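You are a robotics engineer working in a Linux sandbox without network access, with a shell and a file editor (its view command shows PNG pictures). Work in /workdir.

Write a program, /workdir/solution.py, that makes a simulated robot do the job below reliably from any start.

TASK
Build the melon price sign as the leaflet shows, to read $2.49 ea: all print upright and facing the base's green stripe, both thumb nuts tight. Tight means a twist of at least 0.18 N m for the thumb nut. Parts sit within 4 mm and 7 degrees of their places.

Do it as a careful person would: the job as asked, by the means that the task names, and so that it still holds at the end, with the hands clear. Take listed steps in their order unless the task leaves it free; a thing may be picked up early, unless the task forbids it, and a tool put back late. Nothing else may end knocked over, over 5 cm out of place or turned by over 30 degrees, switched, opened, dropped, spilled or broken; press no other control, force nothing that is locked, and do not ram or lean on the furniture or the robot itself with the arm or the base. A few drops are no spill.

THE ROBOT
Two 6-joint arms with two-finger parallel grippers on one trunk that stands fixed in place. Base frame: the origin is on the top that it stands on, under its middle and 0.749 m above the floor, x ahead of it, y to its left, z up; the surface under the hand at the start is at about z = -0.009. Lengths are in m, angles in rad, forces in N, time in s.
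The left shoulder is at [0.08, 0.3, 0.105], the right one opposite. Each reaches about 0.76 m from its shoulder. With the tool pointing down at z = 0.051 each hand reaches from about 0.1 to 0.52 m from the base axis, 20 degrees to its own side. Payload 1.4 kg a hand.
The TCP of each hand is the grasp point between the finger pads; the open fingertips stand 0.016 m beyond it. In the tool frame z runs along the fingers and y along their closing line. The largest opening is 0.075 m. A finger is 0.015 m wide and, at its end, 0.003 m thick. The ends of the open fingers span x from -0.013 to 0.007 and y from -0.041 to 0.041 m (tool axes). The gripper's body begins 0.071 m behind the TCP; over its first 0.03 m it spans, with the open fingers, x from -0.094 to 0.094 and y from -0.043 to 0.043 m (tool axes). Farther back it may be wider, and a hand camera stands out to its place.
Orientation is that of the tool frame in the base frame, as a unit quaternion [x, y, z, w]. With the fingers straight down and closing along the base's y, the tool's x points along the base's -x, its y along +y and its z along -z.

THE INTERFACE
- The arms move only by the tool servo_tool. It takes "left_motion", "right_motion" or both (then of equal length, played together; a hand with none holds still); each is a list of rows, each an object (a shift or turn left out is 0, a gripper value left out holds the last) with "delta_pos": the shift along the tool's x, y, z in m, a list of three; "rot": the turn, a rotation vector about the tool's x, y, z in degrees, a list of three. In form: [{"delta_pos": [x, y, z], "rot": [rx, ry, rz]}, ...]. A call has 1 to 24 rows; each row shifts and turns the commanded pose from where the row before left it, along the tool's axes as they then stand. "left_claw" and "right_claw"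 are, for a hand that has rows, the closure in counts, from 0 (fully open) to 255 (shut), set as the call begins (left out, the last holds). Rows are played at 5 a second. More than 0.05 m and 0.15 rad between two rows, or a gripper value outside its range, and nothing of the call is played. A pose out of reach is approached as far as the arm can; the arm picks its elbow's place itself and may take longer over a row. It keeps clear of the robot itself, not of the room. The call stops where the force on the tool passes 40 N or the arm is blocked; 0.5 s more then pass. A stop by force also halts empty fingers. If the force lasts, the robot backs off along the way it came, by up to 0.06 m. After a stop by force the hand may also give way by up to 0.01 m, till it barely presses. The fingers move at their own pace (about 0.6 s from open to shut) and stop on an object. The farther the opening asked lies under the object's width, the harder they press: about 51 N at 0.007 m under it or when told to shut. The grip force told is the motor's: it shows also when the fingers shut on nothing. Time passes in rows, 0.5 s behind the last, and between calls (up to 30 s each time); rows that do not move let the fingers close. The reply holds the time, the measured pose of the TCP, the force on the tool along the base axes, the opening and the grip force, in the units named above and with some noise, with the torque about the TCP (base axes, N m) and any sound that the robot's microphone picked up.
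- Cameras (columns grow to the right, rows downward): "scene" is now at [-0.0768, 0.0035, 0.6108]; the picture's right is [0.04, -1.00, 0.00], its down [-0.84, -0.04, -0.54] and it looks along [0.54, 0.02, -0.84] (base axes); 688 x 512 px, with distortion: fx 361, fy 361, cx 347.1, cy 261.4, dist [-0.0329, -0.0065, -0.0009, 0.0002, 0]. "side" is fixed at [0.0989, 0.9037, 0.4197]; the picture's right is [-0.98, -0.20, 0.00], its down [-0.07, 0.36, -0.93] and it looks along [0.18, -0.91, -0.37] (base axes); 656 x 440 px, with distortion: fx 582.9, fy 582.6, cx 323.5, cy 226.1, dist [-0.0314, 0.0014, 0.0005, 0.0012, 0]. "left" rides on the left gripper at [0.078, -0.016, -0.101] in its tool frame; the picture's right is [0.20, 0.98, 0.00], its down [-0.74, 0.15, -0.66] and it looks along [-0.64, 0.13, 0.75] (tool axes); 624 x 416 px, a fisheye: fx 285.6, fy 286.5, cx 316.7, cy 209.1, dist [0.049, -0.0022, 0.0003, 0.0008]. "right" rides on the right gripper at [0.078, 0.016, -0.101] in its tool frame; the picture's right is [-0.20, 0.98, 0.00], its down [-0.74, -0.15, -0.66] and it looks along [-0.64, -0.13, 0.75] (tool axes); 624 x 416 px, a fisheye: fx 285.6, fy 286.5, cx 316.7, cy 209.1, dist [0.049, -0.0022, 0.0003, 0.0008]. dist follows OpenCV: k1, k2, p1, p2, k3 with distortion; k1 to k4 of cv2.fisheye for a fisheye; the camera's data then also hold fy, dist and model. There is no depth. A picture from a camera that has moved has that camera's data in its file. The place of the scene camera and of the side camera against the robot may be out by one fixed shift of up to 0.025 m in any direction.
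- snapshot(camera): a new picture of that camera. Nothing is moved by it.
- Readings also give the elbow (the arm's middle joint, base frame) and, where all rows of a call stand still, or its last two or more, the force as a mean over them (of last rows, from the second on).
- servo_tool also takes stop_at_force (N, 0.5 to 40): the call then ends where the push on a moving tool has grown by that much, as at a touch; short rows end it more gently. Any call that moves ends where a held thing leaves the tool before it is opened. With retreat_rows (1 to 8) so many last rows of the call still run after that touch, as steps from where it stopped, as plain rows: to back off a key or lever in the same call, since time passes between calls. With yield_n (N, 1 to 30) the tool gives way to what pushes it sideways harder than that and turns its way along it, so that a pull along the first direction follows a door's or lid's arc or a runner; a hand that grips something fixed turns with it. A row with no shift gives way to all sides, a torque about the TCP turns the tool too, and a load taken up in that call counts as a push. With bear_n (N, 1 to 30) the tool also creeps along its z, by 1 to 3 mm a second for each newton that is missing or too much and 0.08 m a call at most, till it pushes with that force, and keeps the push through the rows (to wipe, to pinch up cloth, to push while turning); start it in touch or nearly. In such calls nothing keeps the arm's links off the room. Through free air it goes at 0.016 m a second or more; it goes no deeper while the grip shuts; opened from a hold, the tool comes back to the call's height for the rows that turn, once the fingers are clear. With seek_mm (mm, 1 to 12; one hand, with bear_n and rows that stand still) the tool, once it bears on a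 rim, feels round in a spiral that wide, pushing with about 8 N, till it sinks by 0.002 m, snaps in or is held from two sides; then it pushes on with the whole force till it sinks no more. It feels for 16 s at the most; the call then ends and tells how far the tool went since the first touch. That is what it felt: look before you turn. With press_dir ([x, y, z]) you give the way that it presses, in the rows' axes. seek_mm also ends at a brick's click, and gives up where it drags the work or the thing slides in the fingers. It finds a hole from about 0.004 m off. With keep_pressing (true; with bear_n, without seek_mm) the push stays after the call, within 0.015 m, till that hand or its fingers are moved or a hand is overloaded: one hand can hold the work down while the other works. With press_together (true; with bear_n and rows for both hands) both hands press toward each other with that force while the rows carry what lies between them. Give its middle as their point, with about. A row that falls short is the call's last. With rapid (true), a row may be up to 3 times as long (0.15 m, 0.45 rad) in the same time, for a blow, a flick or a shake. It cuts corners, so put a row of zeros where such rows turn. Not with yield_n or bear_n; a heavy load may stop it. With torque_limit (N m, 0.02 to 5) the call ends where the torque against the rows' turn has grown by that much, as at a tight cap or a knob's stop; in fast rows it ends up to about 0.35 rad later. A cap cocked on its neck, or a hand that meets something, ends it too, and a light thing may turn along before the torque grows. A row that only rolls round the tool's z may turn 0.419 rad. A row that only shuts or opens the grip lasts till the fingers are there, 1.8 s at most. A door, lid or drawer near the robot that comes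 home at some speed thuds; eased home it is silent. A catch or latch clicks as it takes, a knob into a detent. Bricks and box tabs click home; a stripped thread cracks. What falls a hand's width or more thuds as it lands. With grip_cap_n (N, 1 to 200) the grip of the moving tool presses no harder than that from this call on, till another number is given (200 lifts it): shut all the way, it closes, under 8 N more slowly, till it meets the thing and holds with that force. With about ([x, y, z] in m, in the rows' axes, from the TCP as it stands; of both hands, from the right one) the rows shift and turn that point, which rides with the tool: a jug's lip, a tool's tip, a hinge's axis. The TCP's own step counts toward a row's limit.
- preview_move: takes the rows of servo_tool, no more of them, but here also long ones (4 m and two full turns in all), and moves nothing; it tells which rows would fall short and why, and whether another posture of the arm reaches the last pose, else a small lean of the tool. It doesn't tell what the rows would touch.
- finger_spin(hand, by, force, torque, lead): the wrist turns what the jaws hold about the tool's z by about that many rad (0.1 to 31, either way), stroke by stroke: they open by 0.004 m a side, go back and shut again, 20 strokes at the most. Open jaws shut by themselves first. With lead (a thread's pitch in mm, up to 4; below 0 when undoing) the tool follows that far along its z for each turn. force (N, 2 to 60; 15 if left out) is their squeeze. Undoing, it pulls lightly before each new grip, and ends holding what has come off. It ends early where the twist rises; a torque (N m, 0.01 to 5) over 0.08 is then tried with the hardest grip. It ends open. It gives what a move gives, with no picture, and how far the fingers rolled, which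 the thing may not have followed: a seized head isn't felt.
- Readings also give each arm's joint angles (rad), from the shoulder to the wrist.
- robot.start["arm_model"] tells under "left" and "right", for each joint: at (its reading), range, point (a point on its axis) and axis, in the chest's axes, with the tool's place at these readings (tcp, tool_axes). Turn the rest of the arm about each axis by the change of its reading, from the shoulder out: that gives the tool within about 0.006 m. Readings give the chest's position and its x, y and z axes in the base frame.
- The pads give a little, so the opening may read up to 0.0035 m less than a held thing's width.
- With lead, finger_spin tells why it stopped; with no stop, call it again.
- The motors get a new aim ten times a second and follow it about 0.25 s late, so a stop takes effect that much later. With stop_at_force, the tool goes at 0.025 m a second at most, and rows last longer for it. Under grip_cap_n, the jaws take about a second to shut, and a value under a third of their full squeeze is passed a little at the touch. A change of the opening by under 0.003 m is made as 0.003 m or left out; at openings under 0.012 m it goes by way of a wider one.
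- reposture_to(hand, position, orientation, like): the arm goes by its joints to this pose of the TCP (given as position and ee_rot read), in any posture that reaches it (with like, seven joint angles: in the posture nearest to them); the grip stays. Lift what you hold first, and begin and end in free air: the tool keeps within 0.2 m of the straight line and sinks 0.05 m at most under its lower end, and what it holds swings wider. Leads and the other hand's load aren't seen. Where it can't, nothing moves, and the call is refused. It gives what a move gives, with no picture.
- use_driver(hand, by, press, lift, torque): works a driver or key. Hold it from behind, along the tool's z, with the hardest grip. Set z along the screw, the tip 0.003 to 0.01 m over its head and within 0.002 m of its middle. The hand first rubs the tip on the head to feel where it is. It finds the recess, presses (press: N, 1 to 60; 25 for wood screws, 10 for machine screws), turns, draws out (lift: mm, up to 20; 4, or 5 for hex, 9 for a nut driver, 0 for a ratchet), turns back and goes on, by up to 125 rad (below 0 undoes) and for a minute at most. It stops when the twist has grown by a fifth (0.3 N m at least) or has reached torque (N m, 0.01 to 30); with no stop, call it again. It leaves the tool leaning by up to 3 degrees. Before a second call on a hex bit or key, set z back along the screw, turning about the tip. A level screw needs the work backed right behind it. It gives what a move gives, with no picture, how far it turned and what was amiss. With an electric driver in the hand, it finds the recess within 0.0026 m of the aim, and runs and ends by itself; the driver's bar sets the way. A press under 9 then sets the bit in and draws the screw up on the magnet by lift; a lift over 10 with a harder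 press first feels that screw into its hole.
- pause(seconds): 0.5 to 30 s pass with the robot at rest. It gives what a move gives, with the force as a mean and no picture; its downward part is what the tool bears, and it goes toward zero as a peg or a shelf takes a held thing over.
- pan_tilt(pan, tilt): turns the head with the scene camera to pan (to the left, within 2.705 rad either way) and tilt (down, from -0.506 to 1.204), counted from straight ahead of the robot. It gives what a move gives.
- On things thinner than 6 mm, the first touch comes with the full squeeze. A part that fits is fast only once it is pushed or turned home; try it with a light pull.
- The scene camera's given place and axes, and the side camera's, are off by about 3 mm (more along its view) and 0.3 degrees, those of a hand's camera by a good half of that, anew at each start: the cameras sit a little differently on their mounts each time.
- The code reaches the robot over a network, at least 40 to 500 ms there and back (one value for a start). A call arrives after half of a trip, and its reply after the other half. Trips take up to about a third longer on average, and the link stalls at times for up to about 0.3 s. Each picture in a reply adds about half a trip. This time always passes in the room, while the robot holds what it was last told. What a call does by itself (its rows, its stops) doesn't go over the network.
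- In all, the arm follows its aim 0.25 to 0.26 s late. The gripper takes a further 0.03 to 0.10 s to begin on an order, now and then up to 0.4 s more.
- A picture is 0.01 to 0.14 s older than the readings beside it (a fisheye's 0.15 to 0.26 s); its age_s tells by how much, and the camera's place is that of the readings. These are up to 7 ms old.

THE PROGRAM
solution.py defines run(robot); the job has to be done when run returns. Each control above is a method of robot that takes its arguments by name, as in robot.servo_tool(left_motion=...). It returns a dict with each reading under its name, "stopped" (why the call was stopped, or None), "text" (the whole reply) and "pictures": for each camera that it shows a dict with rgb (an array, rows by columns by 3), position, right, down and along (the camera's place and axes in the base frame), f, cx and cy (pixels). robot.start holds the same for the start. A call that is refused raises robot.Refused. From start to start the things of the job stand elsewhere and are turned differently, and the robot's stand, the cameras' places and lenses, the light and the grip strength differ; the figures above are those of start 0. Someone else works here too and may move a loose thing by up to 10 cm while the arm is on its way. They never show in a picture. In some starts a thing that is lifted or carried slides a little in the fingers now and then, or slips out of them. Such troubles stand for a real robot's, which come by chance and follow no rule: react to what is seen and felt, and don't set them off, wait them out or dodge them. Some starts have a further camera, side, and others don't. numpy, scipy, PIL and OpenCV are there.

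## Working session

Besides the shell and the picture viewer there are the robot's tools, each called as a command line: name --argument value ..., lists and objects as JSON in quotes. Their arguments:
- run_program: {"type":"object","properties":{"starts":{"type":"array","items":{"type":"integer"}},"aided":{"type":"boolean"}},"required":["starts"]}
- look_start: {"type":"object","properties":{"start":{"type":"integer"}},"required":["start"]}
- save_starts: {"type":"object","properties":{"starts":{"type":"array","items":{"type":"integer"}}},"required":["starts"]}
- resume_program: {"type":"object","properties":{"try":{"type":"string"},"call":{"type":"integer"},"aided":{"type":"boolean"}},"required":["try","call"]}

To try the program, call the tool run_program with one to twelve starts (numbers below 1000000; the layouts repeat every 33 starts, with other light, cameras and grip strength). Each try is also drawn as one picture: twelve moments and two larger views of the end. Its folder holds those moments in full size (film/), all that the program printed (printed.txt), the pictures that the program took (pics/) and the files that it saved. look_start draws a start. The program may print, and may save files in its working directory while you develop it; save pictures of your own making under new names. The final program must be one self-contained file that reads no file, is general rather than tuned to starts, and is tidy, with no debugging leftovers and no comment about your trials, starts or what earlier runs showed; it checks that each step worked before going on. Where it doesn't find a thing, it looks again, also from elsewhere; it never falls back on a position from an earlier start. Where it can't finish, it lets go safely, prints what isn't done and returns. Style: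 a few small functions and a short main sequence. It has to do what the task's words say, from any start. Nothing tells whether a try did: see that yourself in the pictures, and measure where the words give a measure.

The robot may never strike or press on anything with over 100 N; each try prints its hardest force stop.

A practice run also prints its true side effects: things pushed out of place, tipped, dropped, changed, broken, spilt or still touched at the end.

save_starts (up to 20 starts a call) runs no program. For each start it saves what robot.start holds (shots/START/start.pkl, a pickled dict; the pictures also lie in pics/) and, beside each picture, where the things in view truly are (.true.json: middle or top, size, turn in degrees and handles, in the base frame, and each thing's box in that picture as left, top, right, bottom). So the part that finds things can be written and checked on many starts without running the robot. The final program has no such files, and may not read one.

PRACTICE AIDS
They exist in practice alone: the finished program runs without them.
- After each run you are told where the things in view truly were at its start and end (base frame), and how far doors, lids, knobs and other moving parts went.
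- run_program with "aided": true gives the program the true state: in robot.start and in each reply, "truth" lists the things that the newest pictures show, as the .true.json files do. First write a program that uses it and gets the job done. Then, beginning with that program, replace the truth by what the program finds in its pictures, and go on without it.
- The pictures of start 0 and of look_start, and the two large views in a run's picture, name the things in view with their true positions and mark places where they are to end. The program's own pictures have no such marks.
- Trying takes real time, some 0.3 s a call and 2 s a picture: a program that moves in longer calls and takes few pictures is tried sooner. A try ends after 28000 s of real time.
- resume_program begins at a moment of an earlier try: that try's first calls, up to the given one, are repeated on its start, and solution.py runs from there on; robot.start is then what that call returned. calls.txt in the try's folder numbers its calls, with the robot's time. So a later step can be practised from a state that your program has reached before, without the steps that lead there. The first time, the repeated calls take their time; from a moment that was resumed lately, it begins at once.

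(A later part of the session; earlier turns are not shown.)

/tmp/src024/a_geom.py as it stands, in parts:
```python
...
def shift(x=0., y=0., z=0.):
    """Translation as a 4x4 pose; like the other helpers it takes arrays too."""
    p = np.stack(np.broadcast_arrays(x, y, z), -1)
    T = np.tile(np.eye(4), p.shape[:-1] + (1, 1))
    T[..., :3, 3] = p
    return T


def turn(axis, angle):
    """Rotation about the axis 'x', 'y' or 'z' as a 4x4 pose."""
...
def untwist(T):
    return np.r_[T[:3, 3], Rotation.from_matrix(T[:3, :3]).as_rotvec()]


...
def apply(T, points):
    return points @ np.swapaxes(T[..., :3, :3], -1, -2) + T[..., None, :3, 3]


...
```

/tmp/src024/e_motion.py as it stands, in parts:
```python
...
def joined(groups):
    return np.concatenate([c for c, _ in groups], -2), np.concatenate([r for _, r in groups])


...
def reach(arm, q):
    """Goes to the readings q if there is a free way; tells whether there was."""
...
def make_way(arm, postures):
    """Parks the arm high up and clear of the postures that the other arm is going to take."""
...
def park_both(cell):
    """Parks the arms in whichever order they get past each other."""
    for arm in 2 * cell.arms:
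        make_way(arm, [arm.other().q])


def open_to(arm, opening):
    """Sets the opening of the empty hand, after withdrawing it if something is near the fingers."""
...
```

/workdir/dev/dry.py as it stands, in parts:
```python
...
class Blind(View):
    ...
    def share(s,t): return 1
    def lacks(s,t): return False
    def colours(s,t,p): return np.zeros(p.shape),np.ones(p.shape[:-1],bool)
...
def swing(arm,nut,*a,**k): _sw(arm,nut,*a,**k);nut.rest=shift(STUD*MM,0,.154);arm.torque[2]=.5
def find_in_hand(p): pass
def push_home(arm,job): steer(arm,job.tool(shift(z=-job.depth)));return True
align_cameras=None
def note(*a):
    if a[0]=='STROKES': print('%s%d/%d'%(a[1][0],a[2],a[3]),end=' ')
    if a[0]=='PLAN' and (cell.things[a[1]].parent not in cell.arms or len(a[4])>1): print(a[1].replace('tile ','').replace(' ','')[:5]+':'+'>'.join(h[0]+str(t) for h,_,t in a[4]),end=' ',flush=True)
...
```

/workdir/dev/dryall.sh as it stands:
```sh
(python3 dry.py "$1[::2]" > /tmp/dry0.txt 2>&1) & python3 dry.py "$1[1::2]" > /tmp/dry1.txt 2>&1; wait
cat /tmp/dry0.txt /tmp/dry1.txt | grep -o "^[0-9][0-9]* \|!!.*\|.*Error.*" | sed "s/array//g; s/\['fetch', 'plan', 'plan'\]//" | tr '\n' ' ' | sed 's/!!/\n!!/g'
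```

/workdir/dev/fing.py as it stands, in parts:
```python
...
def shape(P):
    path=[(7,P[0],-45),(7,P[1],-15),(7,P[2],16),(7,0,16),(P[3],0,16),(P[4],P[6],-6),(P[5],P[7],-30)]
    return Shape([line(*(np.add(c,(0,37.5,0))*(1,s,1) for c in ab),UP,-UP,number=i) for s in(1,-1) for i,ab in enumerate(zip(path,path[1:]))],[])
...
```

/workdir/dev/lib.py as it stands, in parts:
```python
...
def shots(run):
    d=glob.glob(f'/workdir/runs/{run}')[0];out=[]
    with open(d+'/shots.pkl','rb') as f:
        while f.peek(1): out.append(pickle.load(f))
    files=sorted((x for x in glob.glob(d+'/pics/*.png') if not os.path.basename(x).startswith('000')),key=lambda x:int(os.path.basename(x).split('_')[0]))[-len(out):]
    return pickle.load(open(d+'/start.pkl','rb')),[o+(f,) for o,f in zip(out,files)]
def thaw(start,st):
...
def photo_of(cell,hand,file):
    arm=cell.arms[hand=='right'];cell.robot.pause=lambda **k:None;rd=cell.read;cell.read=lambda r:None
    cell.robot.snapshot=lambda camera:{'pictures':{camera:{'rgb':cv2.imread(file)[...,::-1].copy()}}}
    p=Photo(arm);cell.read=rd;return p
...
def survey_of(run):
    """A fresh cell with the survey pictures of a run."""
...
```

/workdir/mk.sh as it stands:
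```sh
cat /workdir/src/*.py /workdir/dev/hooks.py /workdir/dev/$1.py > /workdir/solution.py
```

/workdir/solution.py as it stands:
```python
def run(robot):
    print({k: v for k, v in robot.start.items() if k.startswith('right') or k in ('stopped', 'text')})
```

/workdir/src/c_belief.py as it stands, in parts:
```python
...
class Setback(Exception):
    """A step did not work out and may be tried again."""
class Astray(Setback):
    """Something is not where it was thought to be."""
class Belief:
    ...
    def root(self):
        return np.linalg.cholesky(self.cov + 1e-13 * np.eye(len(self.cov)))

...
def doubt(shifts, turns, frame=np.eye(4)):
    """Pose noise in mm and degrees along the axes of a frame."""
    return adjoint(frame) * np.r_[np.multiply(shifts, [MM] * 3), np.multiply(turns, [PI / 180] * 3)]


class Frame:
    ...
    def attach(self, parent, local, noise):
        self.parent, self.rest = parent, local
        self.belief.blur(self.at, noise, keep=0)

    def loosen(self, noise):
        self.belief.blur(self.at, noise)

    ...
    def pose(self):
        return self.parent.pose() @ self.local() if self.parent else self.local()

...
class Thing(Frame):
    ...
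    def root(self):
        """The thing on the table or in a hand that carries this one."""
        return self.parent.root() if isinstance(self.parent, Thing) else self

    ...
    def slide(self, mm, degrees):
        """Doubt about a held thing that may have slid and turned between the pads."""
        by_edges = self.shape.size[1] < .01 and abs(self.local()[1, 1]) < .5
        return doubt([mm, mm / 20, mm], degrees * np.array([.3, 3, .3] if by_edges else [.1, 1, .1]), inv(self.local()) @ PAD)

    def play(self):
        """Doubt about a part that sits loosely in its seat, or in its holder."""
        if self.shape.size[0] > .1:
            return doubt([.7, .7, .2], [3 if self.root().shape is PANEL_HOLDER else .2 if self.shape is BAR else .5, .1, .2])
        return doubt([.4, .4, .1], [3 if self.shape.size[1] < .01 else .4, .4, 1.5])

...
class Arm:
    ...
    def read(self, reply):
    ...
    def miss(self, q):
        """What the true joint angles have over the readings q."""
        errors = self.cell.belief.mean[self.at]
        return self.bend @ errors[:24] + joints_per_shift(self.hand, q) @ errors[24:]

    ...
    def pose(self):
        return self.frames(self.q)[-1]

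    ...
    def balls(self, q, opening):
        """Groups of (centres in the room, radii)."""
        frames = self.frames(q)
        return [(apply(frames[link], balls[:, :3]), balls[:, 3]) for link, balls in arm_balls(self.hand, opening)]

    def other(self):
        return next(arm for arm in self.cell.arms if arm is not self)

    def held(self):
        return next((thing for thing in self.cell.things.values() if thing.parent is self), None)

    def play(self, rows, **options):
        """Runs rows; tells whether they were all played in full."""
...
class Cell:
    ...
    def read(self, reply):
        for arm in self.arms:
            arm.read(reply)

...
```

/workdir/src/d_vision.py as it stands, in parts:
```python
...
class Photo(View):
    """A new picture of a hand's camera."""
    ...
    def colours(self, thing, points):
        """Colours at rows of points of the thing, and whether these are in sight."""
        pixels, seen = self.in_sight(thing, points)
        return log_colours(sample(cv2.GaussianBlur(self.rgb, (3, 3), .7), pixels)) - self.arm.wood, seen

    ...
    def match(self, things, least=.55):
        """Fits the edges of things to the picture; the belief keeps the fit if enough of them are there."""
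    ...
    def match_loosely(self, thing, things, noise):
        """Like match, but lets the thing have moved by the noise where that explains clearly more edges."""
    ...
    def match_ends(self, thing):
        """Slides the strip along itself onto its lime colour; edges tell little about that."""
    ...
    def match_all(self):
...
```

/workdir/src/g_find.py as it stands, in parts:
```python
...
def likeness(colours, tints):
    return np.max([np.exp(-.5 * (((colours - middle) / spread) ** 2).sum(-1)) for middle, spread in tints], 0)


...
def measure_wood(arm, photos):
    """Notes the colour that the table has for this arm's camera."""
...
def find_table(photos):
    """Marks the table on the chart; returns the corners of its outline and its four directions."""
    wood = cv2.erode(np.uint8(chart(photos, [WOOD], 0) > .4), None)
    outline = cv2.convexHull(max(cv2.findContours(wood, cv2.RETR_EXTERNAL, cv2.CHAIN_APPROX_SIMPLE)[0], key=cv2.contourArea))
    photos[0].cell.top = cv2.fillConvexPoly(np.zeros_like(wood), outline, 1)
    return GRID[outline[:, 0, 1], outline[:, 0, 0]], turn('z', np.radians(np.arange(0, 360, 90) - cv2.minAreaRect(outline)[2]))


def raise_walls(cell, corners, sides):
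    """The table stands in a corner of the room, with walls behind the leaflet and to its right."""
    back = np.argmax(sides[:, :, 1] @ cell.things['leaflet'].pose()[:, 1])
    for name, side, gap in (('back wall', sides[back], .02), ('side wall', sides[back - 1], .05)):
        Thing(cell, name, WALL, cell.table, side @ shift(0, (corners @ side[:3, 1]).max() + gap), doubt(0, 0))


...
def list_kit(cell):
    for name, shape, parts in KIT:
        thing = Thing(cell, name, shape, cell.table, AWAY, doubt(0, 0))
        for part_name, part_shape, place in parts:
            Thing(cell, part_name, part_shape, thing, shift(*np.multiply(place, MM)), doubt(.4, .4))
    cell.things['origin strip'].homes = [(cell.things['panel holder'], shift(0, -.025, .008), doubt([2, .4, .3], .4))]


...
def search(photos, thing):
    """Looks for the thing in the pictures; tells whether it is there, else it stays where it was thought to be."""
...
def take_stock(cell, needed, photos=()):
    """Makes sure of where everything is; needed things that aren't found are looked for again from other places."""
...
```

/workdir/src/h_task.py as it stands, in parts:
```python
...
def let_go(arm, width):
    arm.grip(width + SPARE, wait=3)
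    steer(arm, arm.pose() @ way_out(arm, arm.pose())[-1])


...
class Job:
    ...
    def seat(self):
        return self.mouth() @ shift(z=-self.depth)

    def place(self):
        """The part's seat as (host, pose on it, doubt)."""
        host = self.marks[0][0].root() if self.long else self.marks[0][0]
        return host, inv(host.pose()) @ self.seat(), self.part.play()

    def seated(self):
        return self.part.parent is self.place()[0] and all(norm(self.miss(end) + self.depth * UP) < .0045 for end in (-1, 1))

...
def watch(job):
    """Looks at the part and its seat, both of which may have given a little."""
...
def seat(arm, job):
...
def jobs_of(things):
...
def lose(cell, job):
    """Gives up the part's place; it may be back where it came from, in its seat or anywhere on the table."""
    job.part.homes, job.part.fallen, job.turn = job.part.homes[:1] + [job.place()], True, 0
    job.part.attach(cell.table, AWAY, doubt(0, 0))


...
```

```bash
cd /workdir && ./ed <<'E'
@@ h sub
        host = self.marks[0][0].root() if self.long else self.marks[0][0]
        return host, inv(host.pose()) @ self.seat(), self.part.play()
==
        host = self.marks[0][0].root() if self.long else self.marks[0][0]
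        local = inv(host.pose()) @ self.seat()
        return host, shift(z=local[2, 3]) if self.long else local, self.part.play()
E
cd dev && cat > v1.py <<'E'
from lib import *
import re
from multiprocessing import Pool
def one(run):
    ev=[];part=None;pics=[]
    for l in open(f'/workdir/runs/{run}/log.txt'):
        w=l.split()
        if len(w)<2: continue
        if w[1]=='PLAN': part=l.split('PLAN ')[1].split(' call')[0]
        elif w[1]=='pic': pics.append(int(w[2]))
        elif w[1]=='..': last=pics[-2:];pics=[]
        elif w[1]=='SITS' or 'did not stay' in l: ev.append((part,last))
    if not ev: return []
    start,S=shots(run);out=[]
    for part,last in ev:
        row=[]
        for dz in(0,.005):
            cell=thaw(start,S[last[0]-1][1]);job=[j for j in jobs_of(cell.things) if j.part.name==part][0];h,T,n=job.place();job.part.attach(h,shift(z=-dz)@T,n);t=job.part
            P=[photo_of(cell,S[k-1][0],S[k-1][3]).match_all() for k in last]
            e=[(p.found[t],p.expected[t]) for p in P]
            for p in P[::-1]: p.match_loosely(t,[t],doubt([0,0,3],[0,min(1.5/job.half/10,3),0]))
            core=t.shape.boxes[0];c=[]
            for p in P:
                col,seen=p.colours(t,core[:3]+np.linspace([-.9,-.8,.7],[.9,.8,.7],12)[None]*core[3:]);c.append(((likeness(col,TINTS[t.shape])[seen]>.1).sum(),seen.sum()))
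            row.append((np.sum(e,0),np.sum(c,0),1000*max(job.miss(k)[2]+job.depth+dz for k in(-1,1))))
        out.append((part,run[:3]+':'+run[-3:],last[-1],row))
    return out
runs=[os.path.basename(r) for a in sys.argv[1:] for r in sorted(glob.glob('/workdir/runs/'+a))]
R=collections.defaultdict(list)
for o in Pool(2).imap(one,runs):
    for part,run,n,((e,c,z),(_,_,z5)) in o: R[part[:4]].append((e[0]/max(e[1],1),c[0]/max(c[1],1),z,z5,run,n,e[1],c[1]))
for k,v in R.items():
    a=np.array([x[:4] for x in v]);print(k,len(v),'med',np.median(a,0),'z>3:',[(x[4],x[5],round(x[2],1)) for x in v if x[2]>3],'detect5 %d'%(a[:,3]>3).sum())
    print('    ',' '.join('%.2f/%.2f %s.%d;'%(x[0],x[1],x[4],x[5]) for x in sorted(v,key=lambda x:x[0]+x[1])[:5]))
E
time python v1.py "023*" "024*"
```

```text
tile 100 med [0.92 1.   0.1  4.77] z>3: [('023:105', 83, np.float64(7.3))] detect5 62
     0.92/0.62 023:114.85; 0.72/0.83 023:105.83; 0.82/0.75 024:115.135; 0.95/0.62 023:114.67; 0.97/0.62 023:107.115;
post 40 med [ 0.89  0.46 -0.11  4.25] z>3: [] detect5 32
     0.89/0.00 023:116.187; 0.91/0.00 023:117.197; 0.93/0.00 023:117.171; 0.94/0.00 023:105.195; 0.92/0.14 023:115.155;
orig 20 med [ 0.87  1.   -0.1   0.5 ] z>3: [] detect5 6
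     0.73/1.00 023:113.280; 0.77/1.00 024:113.296; 0.78/1.00 023:101.642; 0.85/0.94 023:110.290; 0.80/1.00 024:101.272;
name 19 med [0.89 1.   0.34 4.8 ] z>3: [('024:115', 316, np.float64(3.4))] detect5 12
     0.57/0.00 024:121.441; 0.68/0.94 024:115.316; 0.67/1.00 023:116.282; 0.67/1.00 024:104.338; 0.78/0.95 023:115.279;
cros 19 med [ 0.78  0.94 -0.16  4.24] z>3: [] detect5 14
     0.56/0.76 024:113.384; 0.65/0.77 024:104.394; 0.57/0.90 024:101.358; 0.69/0.94 023:111.366; 0.79/0.86 023:105.332;
nut  38 med [0.89 0.83 0.28 6.24] z>3: [] detect5 35
     0.66/0.75 023:110.390; 0.64/0.79 023:116.380; 0.94/0.54 023:107.350; 0.68/0.83 023:113.412; 0.73/0.79 023:112.374;
melo 17 med [0.83 0.71 0.01 4.74] z>3: [] detect5 12
     0.68/0.42 024:104.509; 0.69/0.50 024:111.637; 0.50/0.74 023:111.612; 0.71/0.67 024:113.537; 0.91/0.50 023:117.514;
star 11 med [ 0.9   0.79 -0.07  4.52] z>3: [] detect5 10
     0.84/0.58 023:110.526; 0.89/0.54 023:117.548; 0.91/0.58 024:121.643; 0.91/0.67 023:116.692; 0.90/0.79 023:107.532;
real	3m42.694s
user	6m57.724s
sys	0m4.544s
```

```bash
cd /workdir && ./ed <<'E'
@@ g span
def evidence(photos, things):
==
def choose(
==
def tally(photo, thing):
    """How many of the thing's edges and how many samples of its colour a matched picture has, and should have."""
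    core = thing.shape.boxes[0]
    colours, seen = photo.colours(thing, core[:3] + np.linspace([-.9, -.8, .7], [.9, .8, .7], 12)[None] * core[3:])
    return [photo.found[thing], (likeness(colours, TINTS[thing.shape])[seen] > .1).sum()], [photo.expected[thing], seen.sum()]


def evidence(photos, things):
    """Fits the things to the pictures; returns the share of their edges and colours that is there, and how much was expected."""
    counts = np.zeros((len(things), 2, 2))
    for photo in photos:
        with photo:
            photo.found, photo.expected = collections.Counter(), collections.Counter()
            photo.match(things)
            if things[0].shape is STRIP:
                photo.match_ends(things[0])
            counts += [tally(photo, thing) for thing in things]
    found, expected = counts[:, 0], counts[:, 1] + 3
    return (found / expected)[:1 if things[0].shape is BASE else None].mean(0) @ [.8, .2], expected[:, 0].sum()


@@ g sub
def choose(photos, thing, guesses, detail=0.):
==
def choose(photos, thing, guesses, detail=0., least=.6):
@@ g sub
        if share > .6 and (housed
==
        if share > least and (housed
@@ h span
    slips = PAD @ shift(z=np.array([[0], [.008]]))
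==
def hand_over(
==
    slips = PAD @ turn('y', np.linspace(-.9, .9, 13)) @ inv(PAD) @ part.rest @ shift(z=np.array([[0], [-.008], [.008], [-.016]]))
    choose(photos, part, [(arm, T, part.slide(5, 4)) for T in [part.local(), *slips.reshape(-1, 4, 4)]], detail=.25, least=.4)


@@ h span
    """Pushes the part down to its seat, rocking
==
    angle = min(.04
==
    """Pushes the part down to its seat, rocking it where it sticks."""
@@ h span
            return job.miss()[2] > -.008 - job.depth
==
def bring(
==
            break
    if not all(-.008 - job.depth < job.miss(end)[2] < -.55 * job.depth for end in (-1, 1)):
        raise Setback(f'the {job.part.name} sticks')


def release(arm, job):
    """Lets go of the part in its seat and checks by its edges and its colour that it stays there."""
    part, short = job.part, job.miss()[2] > .003 - job.depth
    part.attach(*job.place())
    part.loosen(doubt([0, 0, 5 * short], 0))
    job.turn = 0
    let_go(arm, arm.opening)
    found, expected = np.sum([tally(photo, part) for photo in watch(job)], 0)
    if (found + 1 < expected * [.45, .3 * (part.shape is not POST)]).any():
        lose(arm.cell, job)
        raise Astray(f'the {part.name} did not stay in its place')
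    if not job.seated():
        raise Setback(f'the {part.name} is not fully down')
    note('SITS', job.miss(-1) * 1000, job.miss(1) * 1000)


@@ h span
    if not push_home(arm, job):
==
# ---------------------------------------------------------------- tightening
==
    push_home(arm, job)
    release(arm, job)


E
sed -i 's/def lacks(s,t): return False/def lacks(s,t,k=0): return False/; s/^def find_in_hand(p): pass/def find_in_hand(p): pass\ndef tally(p,t): return [9,9],[9,9]/' dev/dry.py
cd dev && cat > w3.py <<'E'
from lib import *
# wall from the narrow views only against all views
from multiprocessing import Pool
def one(r):
    out=[]
    for sub in (range(14),[1,2,3,4,6,8,9,10,11,13]):
        cell,P,S=survey_of(r);P=[P[i] for i in sub if i<len(P)];align_cameras(P);[measure_wood(a,P) for a in cell.arms];o=find_table(P);list_kit(cell);ok=[x.name for x in list(cell.things.values()) if x.parent is cell.table and not search(P,x)];raise_walls(cell,*o)
        out.append((ok,(1000*np.r_[cell.things['back wall'].pose()[0,3],cell.things['side wall'].pose()[1,3]]).round(),round(np.degrees(untwist(cell.things['back wall'].pose())[5]))))
    return r,out
for s in Pool(2).imap(one,['024_start101','024_start104','023_start112','023_start117','024_start119','024_start121','023_start114','023_start110']): print(s)
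E
python w3.py
```

```text
('024_start101', [([], array([ 809., -917.]), -85), ([], array([ 809., -918.]), -85)])
('024_start104', [([], array([ 743., -643.]), -94), ([], array([ 741., -640.]), -94)])
('023_start112', [([], array([ 495., -819.]), -51), ([], array([ 493., -816.]), -51)])
('023_start117', [([], array([ 812., -901.]), -93), (['panel holder', 'cross bar'], array([ 811., -896.]), -93)])
('024_start119', [([], array([ 790., -703.]), -96), (['post holder'], array([ 789., -696.]), -96)])
('024_start121', [([], array([ 808., -687.]), -88), (['post holder'], array([ 805., -681.]), -88)])
('023_start114', [([], array([ 772., -779.]), -83), ([], array([ 773., -777.]), -83)])
('023_start110', [([], array([ 791., -893.]), -90), (['nut 2'], array([ 791., -889.]), -90)])
```

```bash
cd /workdir && ./ed <<'E'
@@ g span
def survey(cell, views, aside=0.):
==
def list_kit
==
def over_table(arm, q):
    """Whether the hand stays over the table at the readings q; beyond its edges there may be walls."""
    rows, columns, _ = ((joined(arm.balls(q, .075)[3:])[0] - GRID[0, 0]) / PITCH).astype(int).T
    return arm.cell.top[rows, columns].all()


def survey(cell, views, aside=0.):
    """Takes pictures of the table from above with both hands; a view is (swing of the arm outward, roll of the hand)."""
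    photos = []
    park_both(cell)
    for arm in cell.arms:
        s = SIDE[arm.hand]
        if not arm.held():
            open_to(arm, .075)
        for pan, roll in views:
            q = np.array([s * (pan + aside), -.3, 1.45, 1.48, -.15 * s * roll, 1.57 * s * roll])
            if ((pan, roll) in NARROW_VIEWS or over_table(arm, q)) and reach(arm, q):
                photos.append(Photo(arm))
        make_way(arm, [arm.other().q])
    return photos


@@ g sub
NARROW_VIEWS + WIDE_VIEWS * ('side wall' in cell.things), aside)
==
NARROW_VIEWS + WIDE_VIEWS, aside)
@@ g sub
    outline = find_table(photos)
    list_kit(cell)
    take_stock(cell, [cell.things['leaflet']], photos)
    raise_walls(cell, *outline)
    photos += survey(cell, WIDE_VIEWS)
    find_table(photos)
    take_stock(cell, list(cell.things.values()), photos)
==
    find_table(photos)
    photos += survey(cell, WIDE_VIEWS)
    outline = find_table(photos)
    list_kit(cell)
    take_stock(cell, list(cell.things.values()), photos)
    raise_walls(cell, *outline)
E
cd dev && python - <<'E'
exec(open('lib.py').read())
cell,P,S=survey_of('024_start122');align_cameras(P);[measure_wood(a,P) for a in cell.arms];o=find_table(P);list_kit(cell);search(P,cell.things['leaflet']);raise_walls(cell,*o)
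a=cell.arms[1];W=cell.things['side wall'].pose();j=[-0.84, -0.305, 0.0, 1.433, 1.51, 1.262, 1.475];s=-1
q=np.array([-s*j[0],j[1],j[3],j[4],s*(j[5]-PI/2),s*j[6]]);c,r=joined(a.balls(q,.075));g=-apply(inv(W),c)[:,1]-r;print(g.min(),g.argmin(),r[g.argmin()])
for a in cell.arms: s=SIDE[a.hand];print([over_table(a,np.array([s*pan,-.3,1.45,1.48,-.15*s*roll,1.57*s*roll])) for pan,roll in NARROW_VIEWS+WIDE_VIEWS])
E
```

```text
-0.008390053717754795 73 0.015
[np.True_, np.True_, np.True_, np.True_, np.True_, np.True_, np.True_, np.True_]
[np.True_, np.True_, np.True_, np.True_, np.True_, np.False_, np.False_, np.False_]
```

```bash
cd /workdir/dev && timeout 560 bash dryall.sh "[2,16,21,12,24,28]"; echo; cat /tmp/dry0.txt /tmp/dry1.txt | cut -c1-600
```

```text
2  21  24  16  12  28  
2 view 4.3 $:r-10 2.:r-20 4:r-20 9:r-20 ea:r-15 post1:l-25 post1:l-25 post1:l-25 post2:r53 view 4.3 origi:r25 namep:r10 cross:r-35 nut1:r-20 nut1:r-20 nut1:r-20 r137/14 nut2:r-20 r144/14 start:r-25 melon:l-40 sim 922 s, cpu 60 s
21 view 4.3 $:r-10 2.:r-20 4:r-20 9:r-20 ea:r-20 post1:l-25 post1:l-25 post1:l-25 post2:r-40 view 5.4 origi:r20 namep:r25 cross:r25 nut1:r-20 nut1:r-20 nut1:r-20 r144/14 nut2:r-20 r144/14 melon:l-40 start:r-25 sim 944 s, cpu 59 s
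24 view 4.3 $:l-5 2.:l-20 4:l-20 9:l-20 ea:l-20 post1:l-20 post1:l-20 post1:l-20 post2:l-20 view 3.3 origi:l0>r-120>l-20 origi:l0>r-120>l-15 origi:r-120>l-15 namep:r5>l82>r-30 namep:r5>l82>r-30 namep:l83>r-30 cross:l-30 nut1:r-25 nut1:l-20 nut1:l-20 l137/14 nut2:l-40 l144/14 melon:l-25 start:l-30 sim 1046 s, cpu 69 s
16 view 4.1 $:r-10 2.:r-20 4:r-20 9:r-15 ea:r-15 post1:l-25 post1:l-25 post1:l-25 post2:r-45 view 4.7 origi:r30 namep:r25 cross:r-35 nut1:r-20 nut1:r-20 nut1:r-20 r130/14 nut2:r-25 r123/14 start:r-30 melon:l-40 sim 951 s, cpu 52 s
12 view 4.3 $:r-5 2.:r-15 4:r-5 9:r-5 ea:r-20>l-160>r5 ea:r-20>l-140>r0 ea:l-140>r0 post1:r-53 post1:r-40 post1:r-40 post2:l-25 view 3.5 origi:r20 namep:r-25 cross:r25 nut1:r-5 nut1:r-15 nut1:r-15 r144/14 nut2:r-5 r137/14 melon:r45>l180>r-25 melon:r45>l180>r-35 melon:l180>r-30 start:l-15>r-120>l-53 start:l-15>r-120>l-45 start:r-120>l-45 sim 1129 s, cpu 88 s
28 view 4.2 $:l-10 2.:l5>r-160>l-15 2.:l5>r-160>l-30 2.:r-160>l-30 4:l-25>r-140>l-10 4:l-25>r120>l-15 4:r120>l-15 9:l-10>r-120>l-15 9:l-10>r-120>l-15 9:r-120>l-15 ea:l-10>r140>l-35 ea:l-10>r-140>l-25 ea:r-140>l-30 post1:l-15 post1:l-15 post1:l-15 post2:l-40 view 5.0 origi:l-15 namep:l-25 cross:l-40 nut1:l-20 nut1:l-20 nut1:l-20 l137/14 nut2:l-40 l89/40 start:l-25 melon:l-25 sim 1150 s, cpu 90 s
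```

```bash
cd /workdir && bash mk.sh m3 && python -c "import ast;ast.parse(open('solution.py').read())" && python -m pyflakes solution.py 2>&1 | head; df -h /workdir | tail -1; du -sh runs
```

```text
python3.13: No module named pyflakes
/dev/vda        252G   22G   60G  27% /
21G	runs
```

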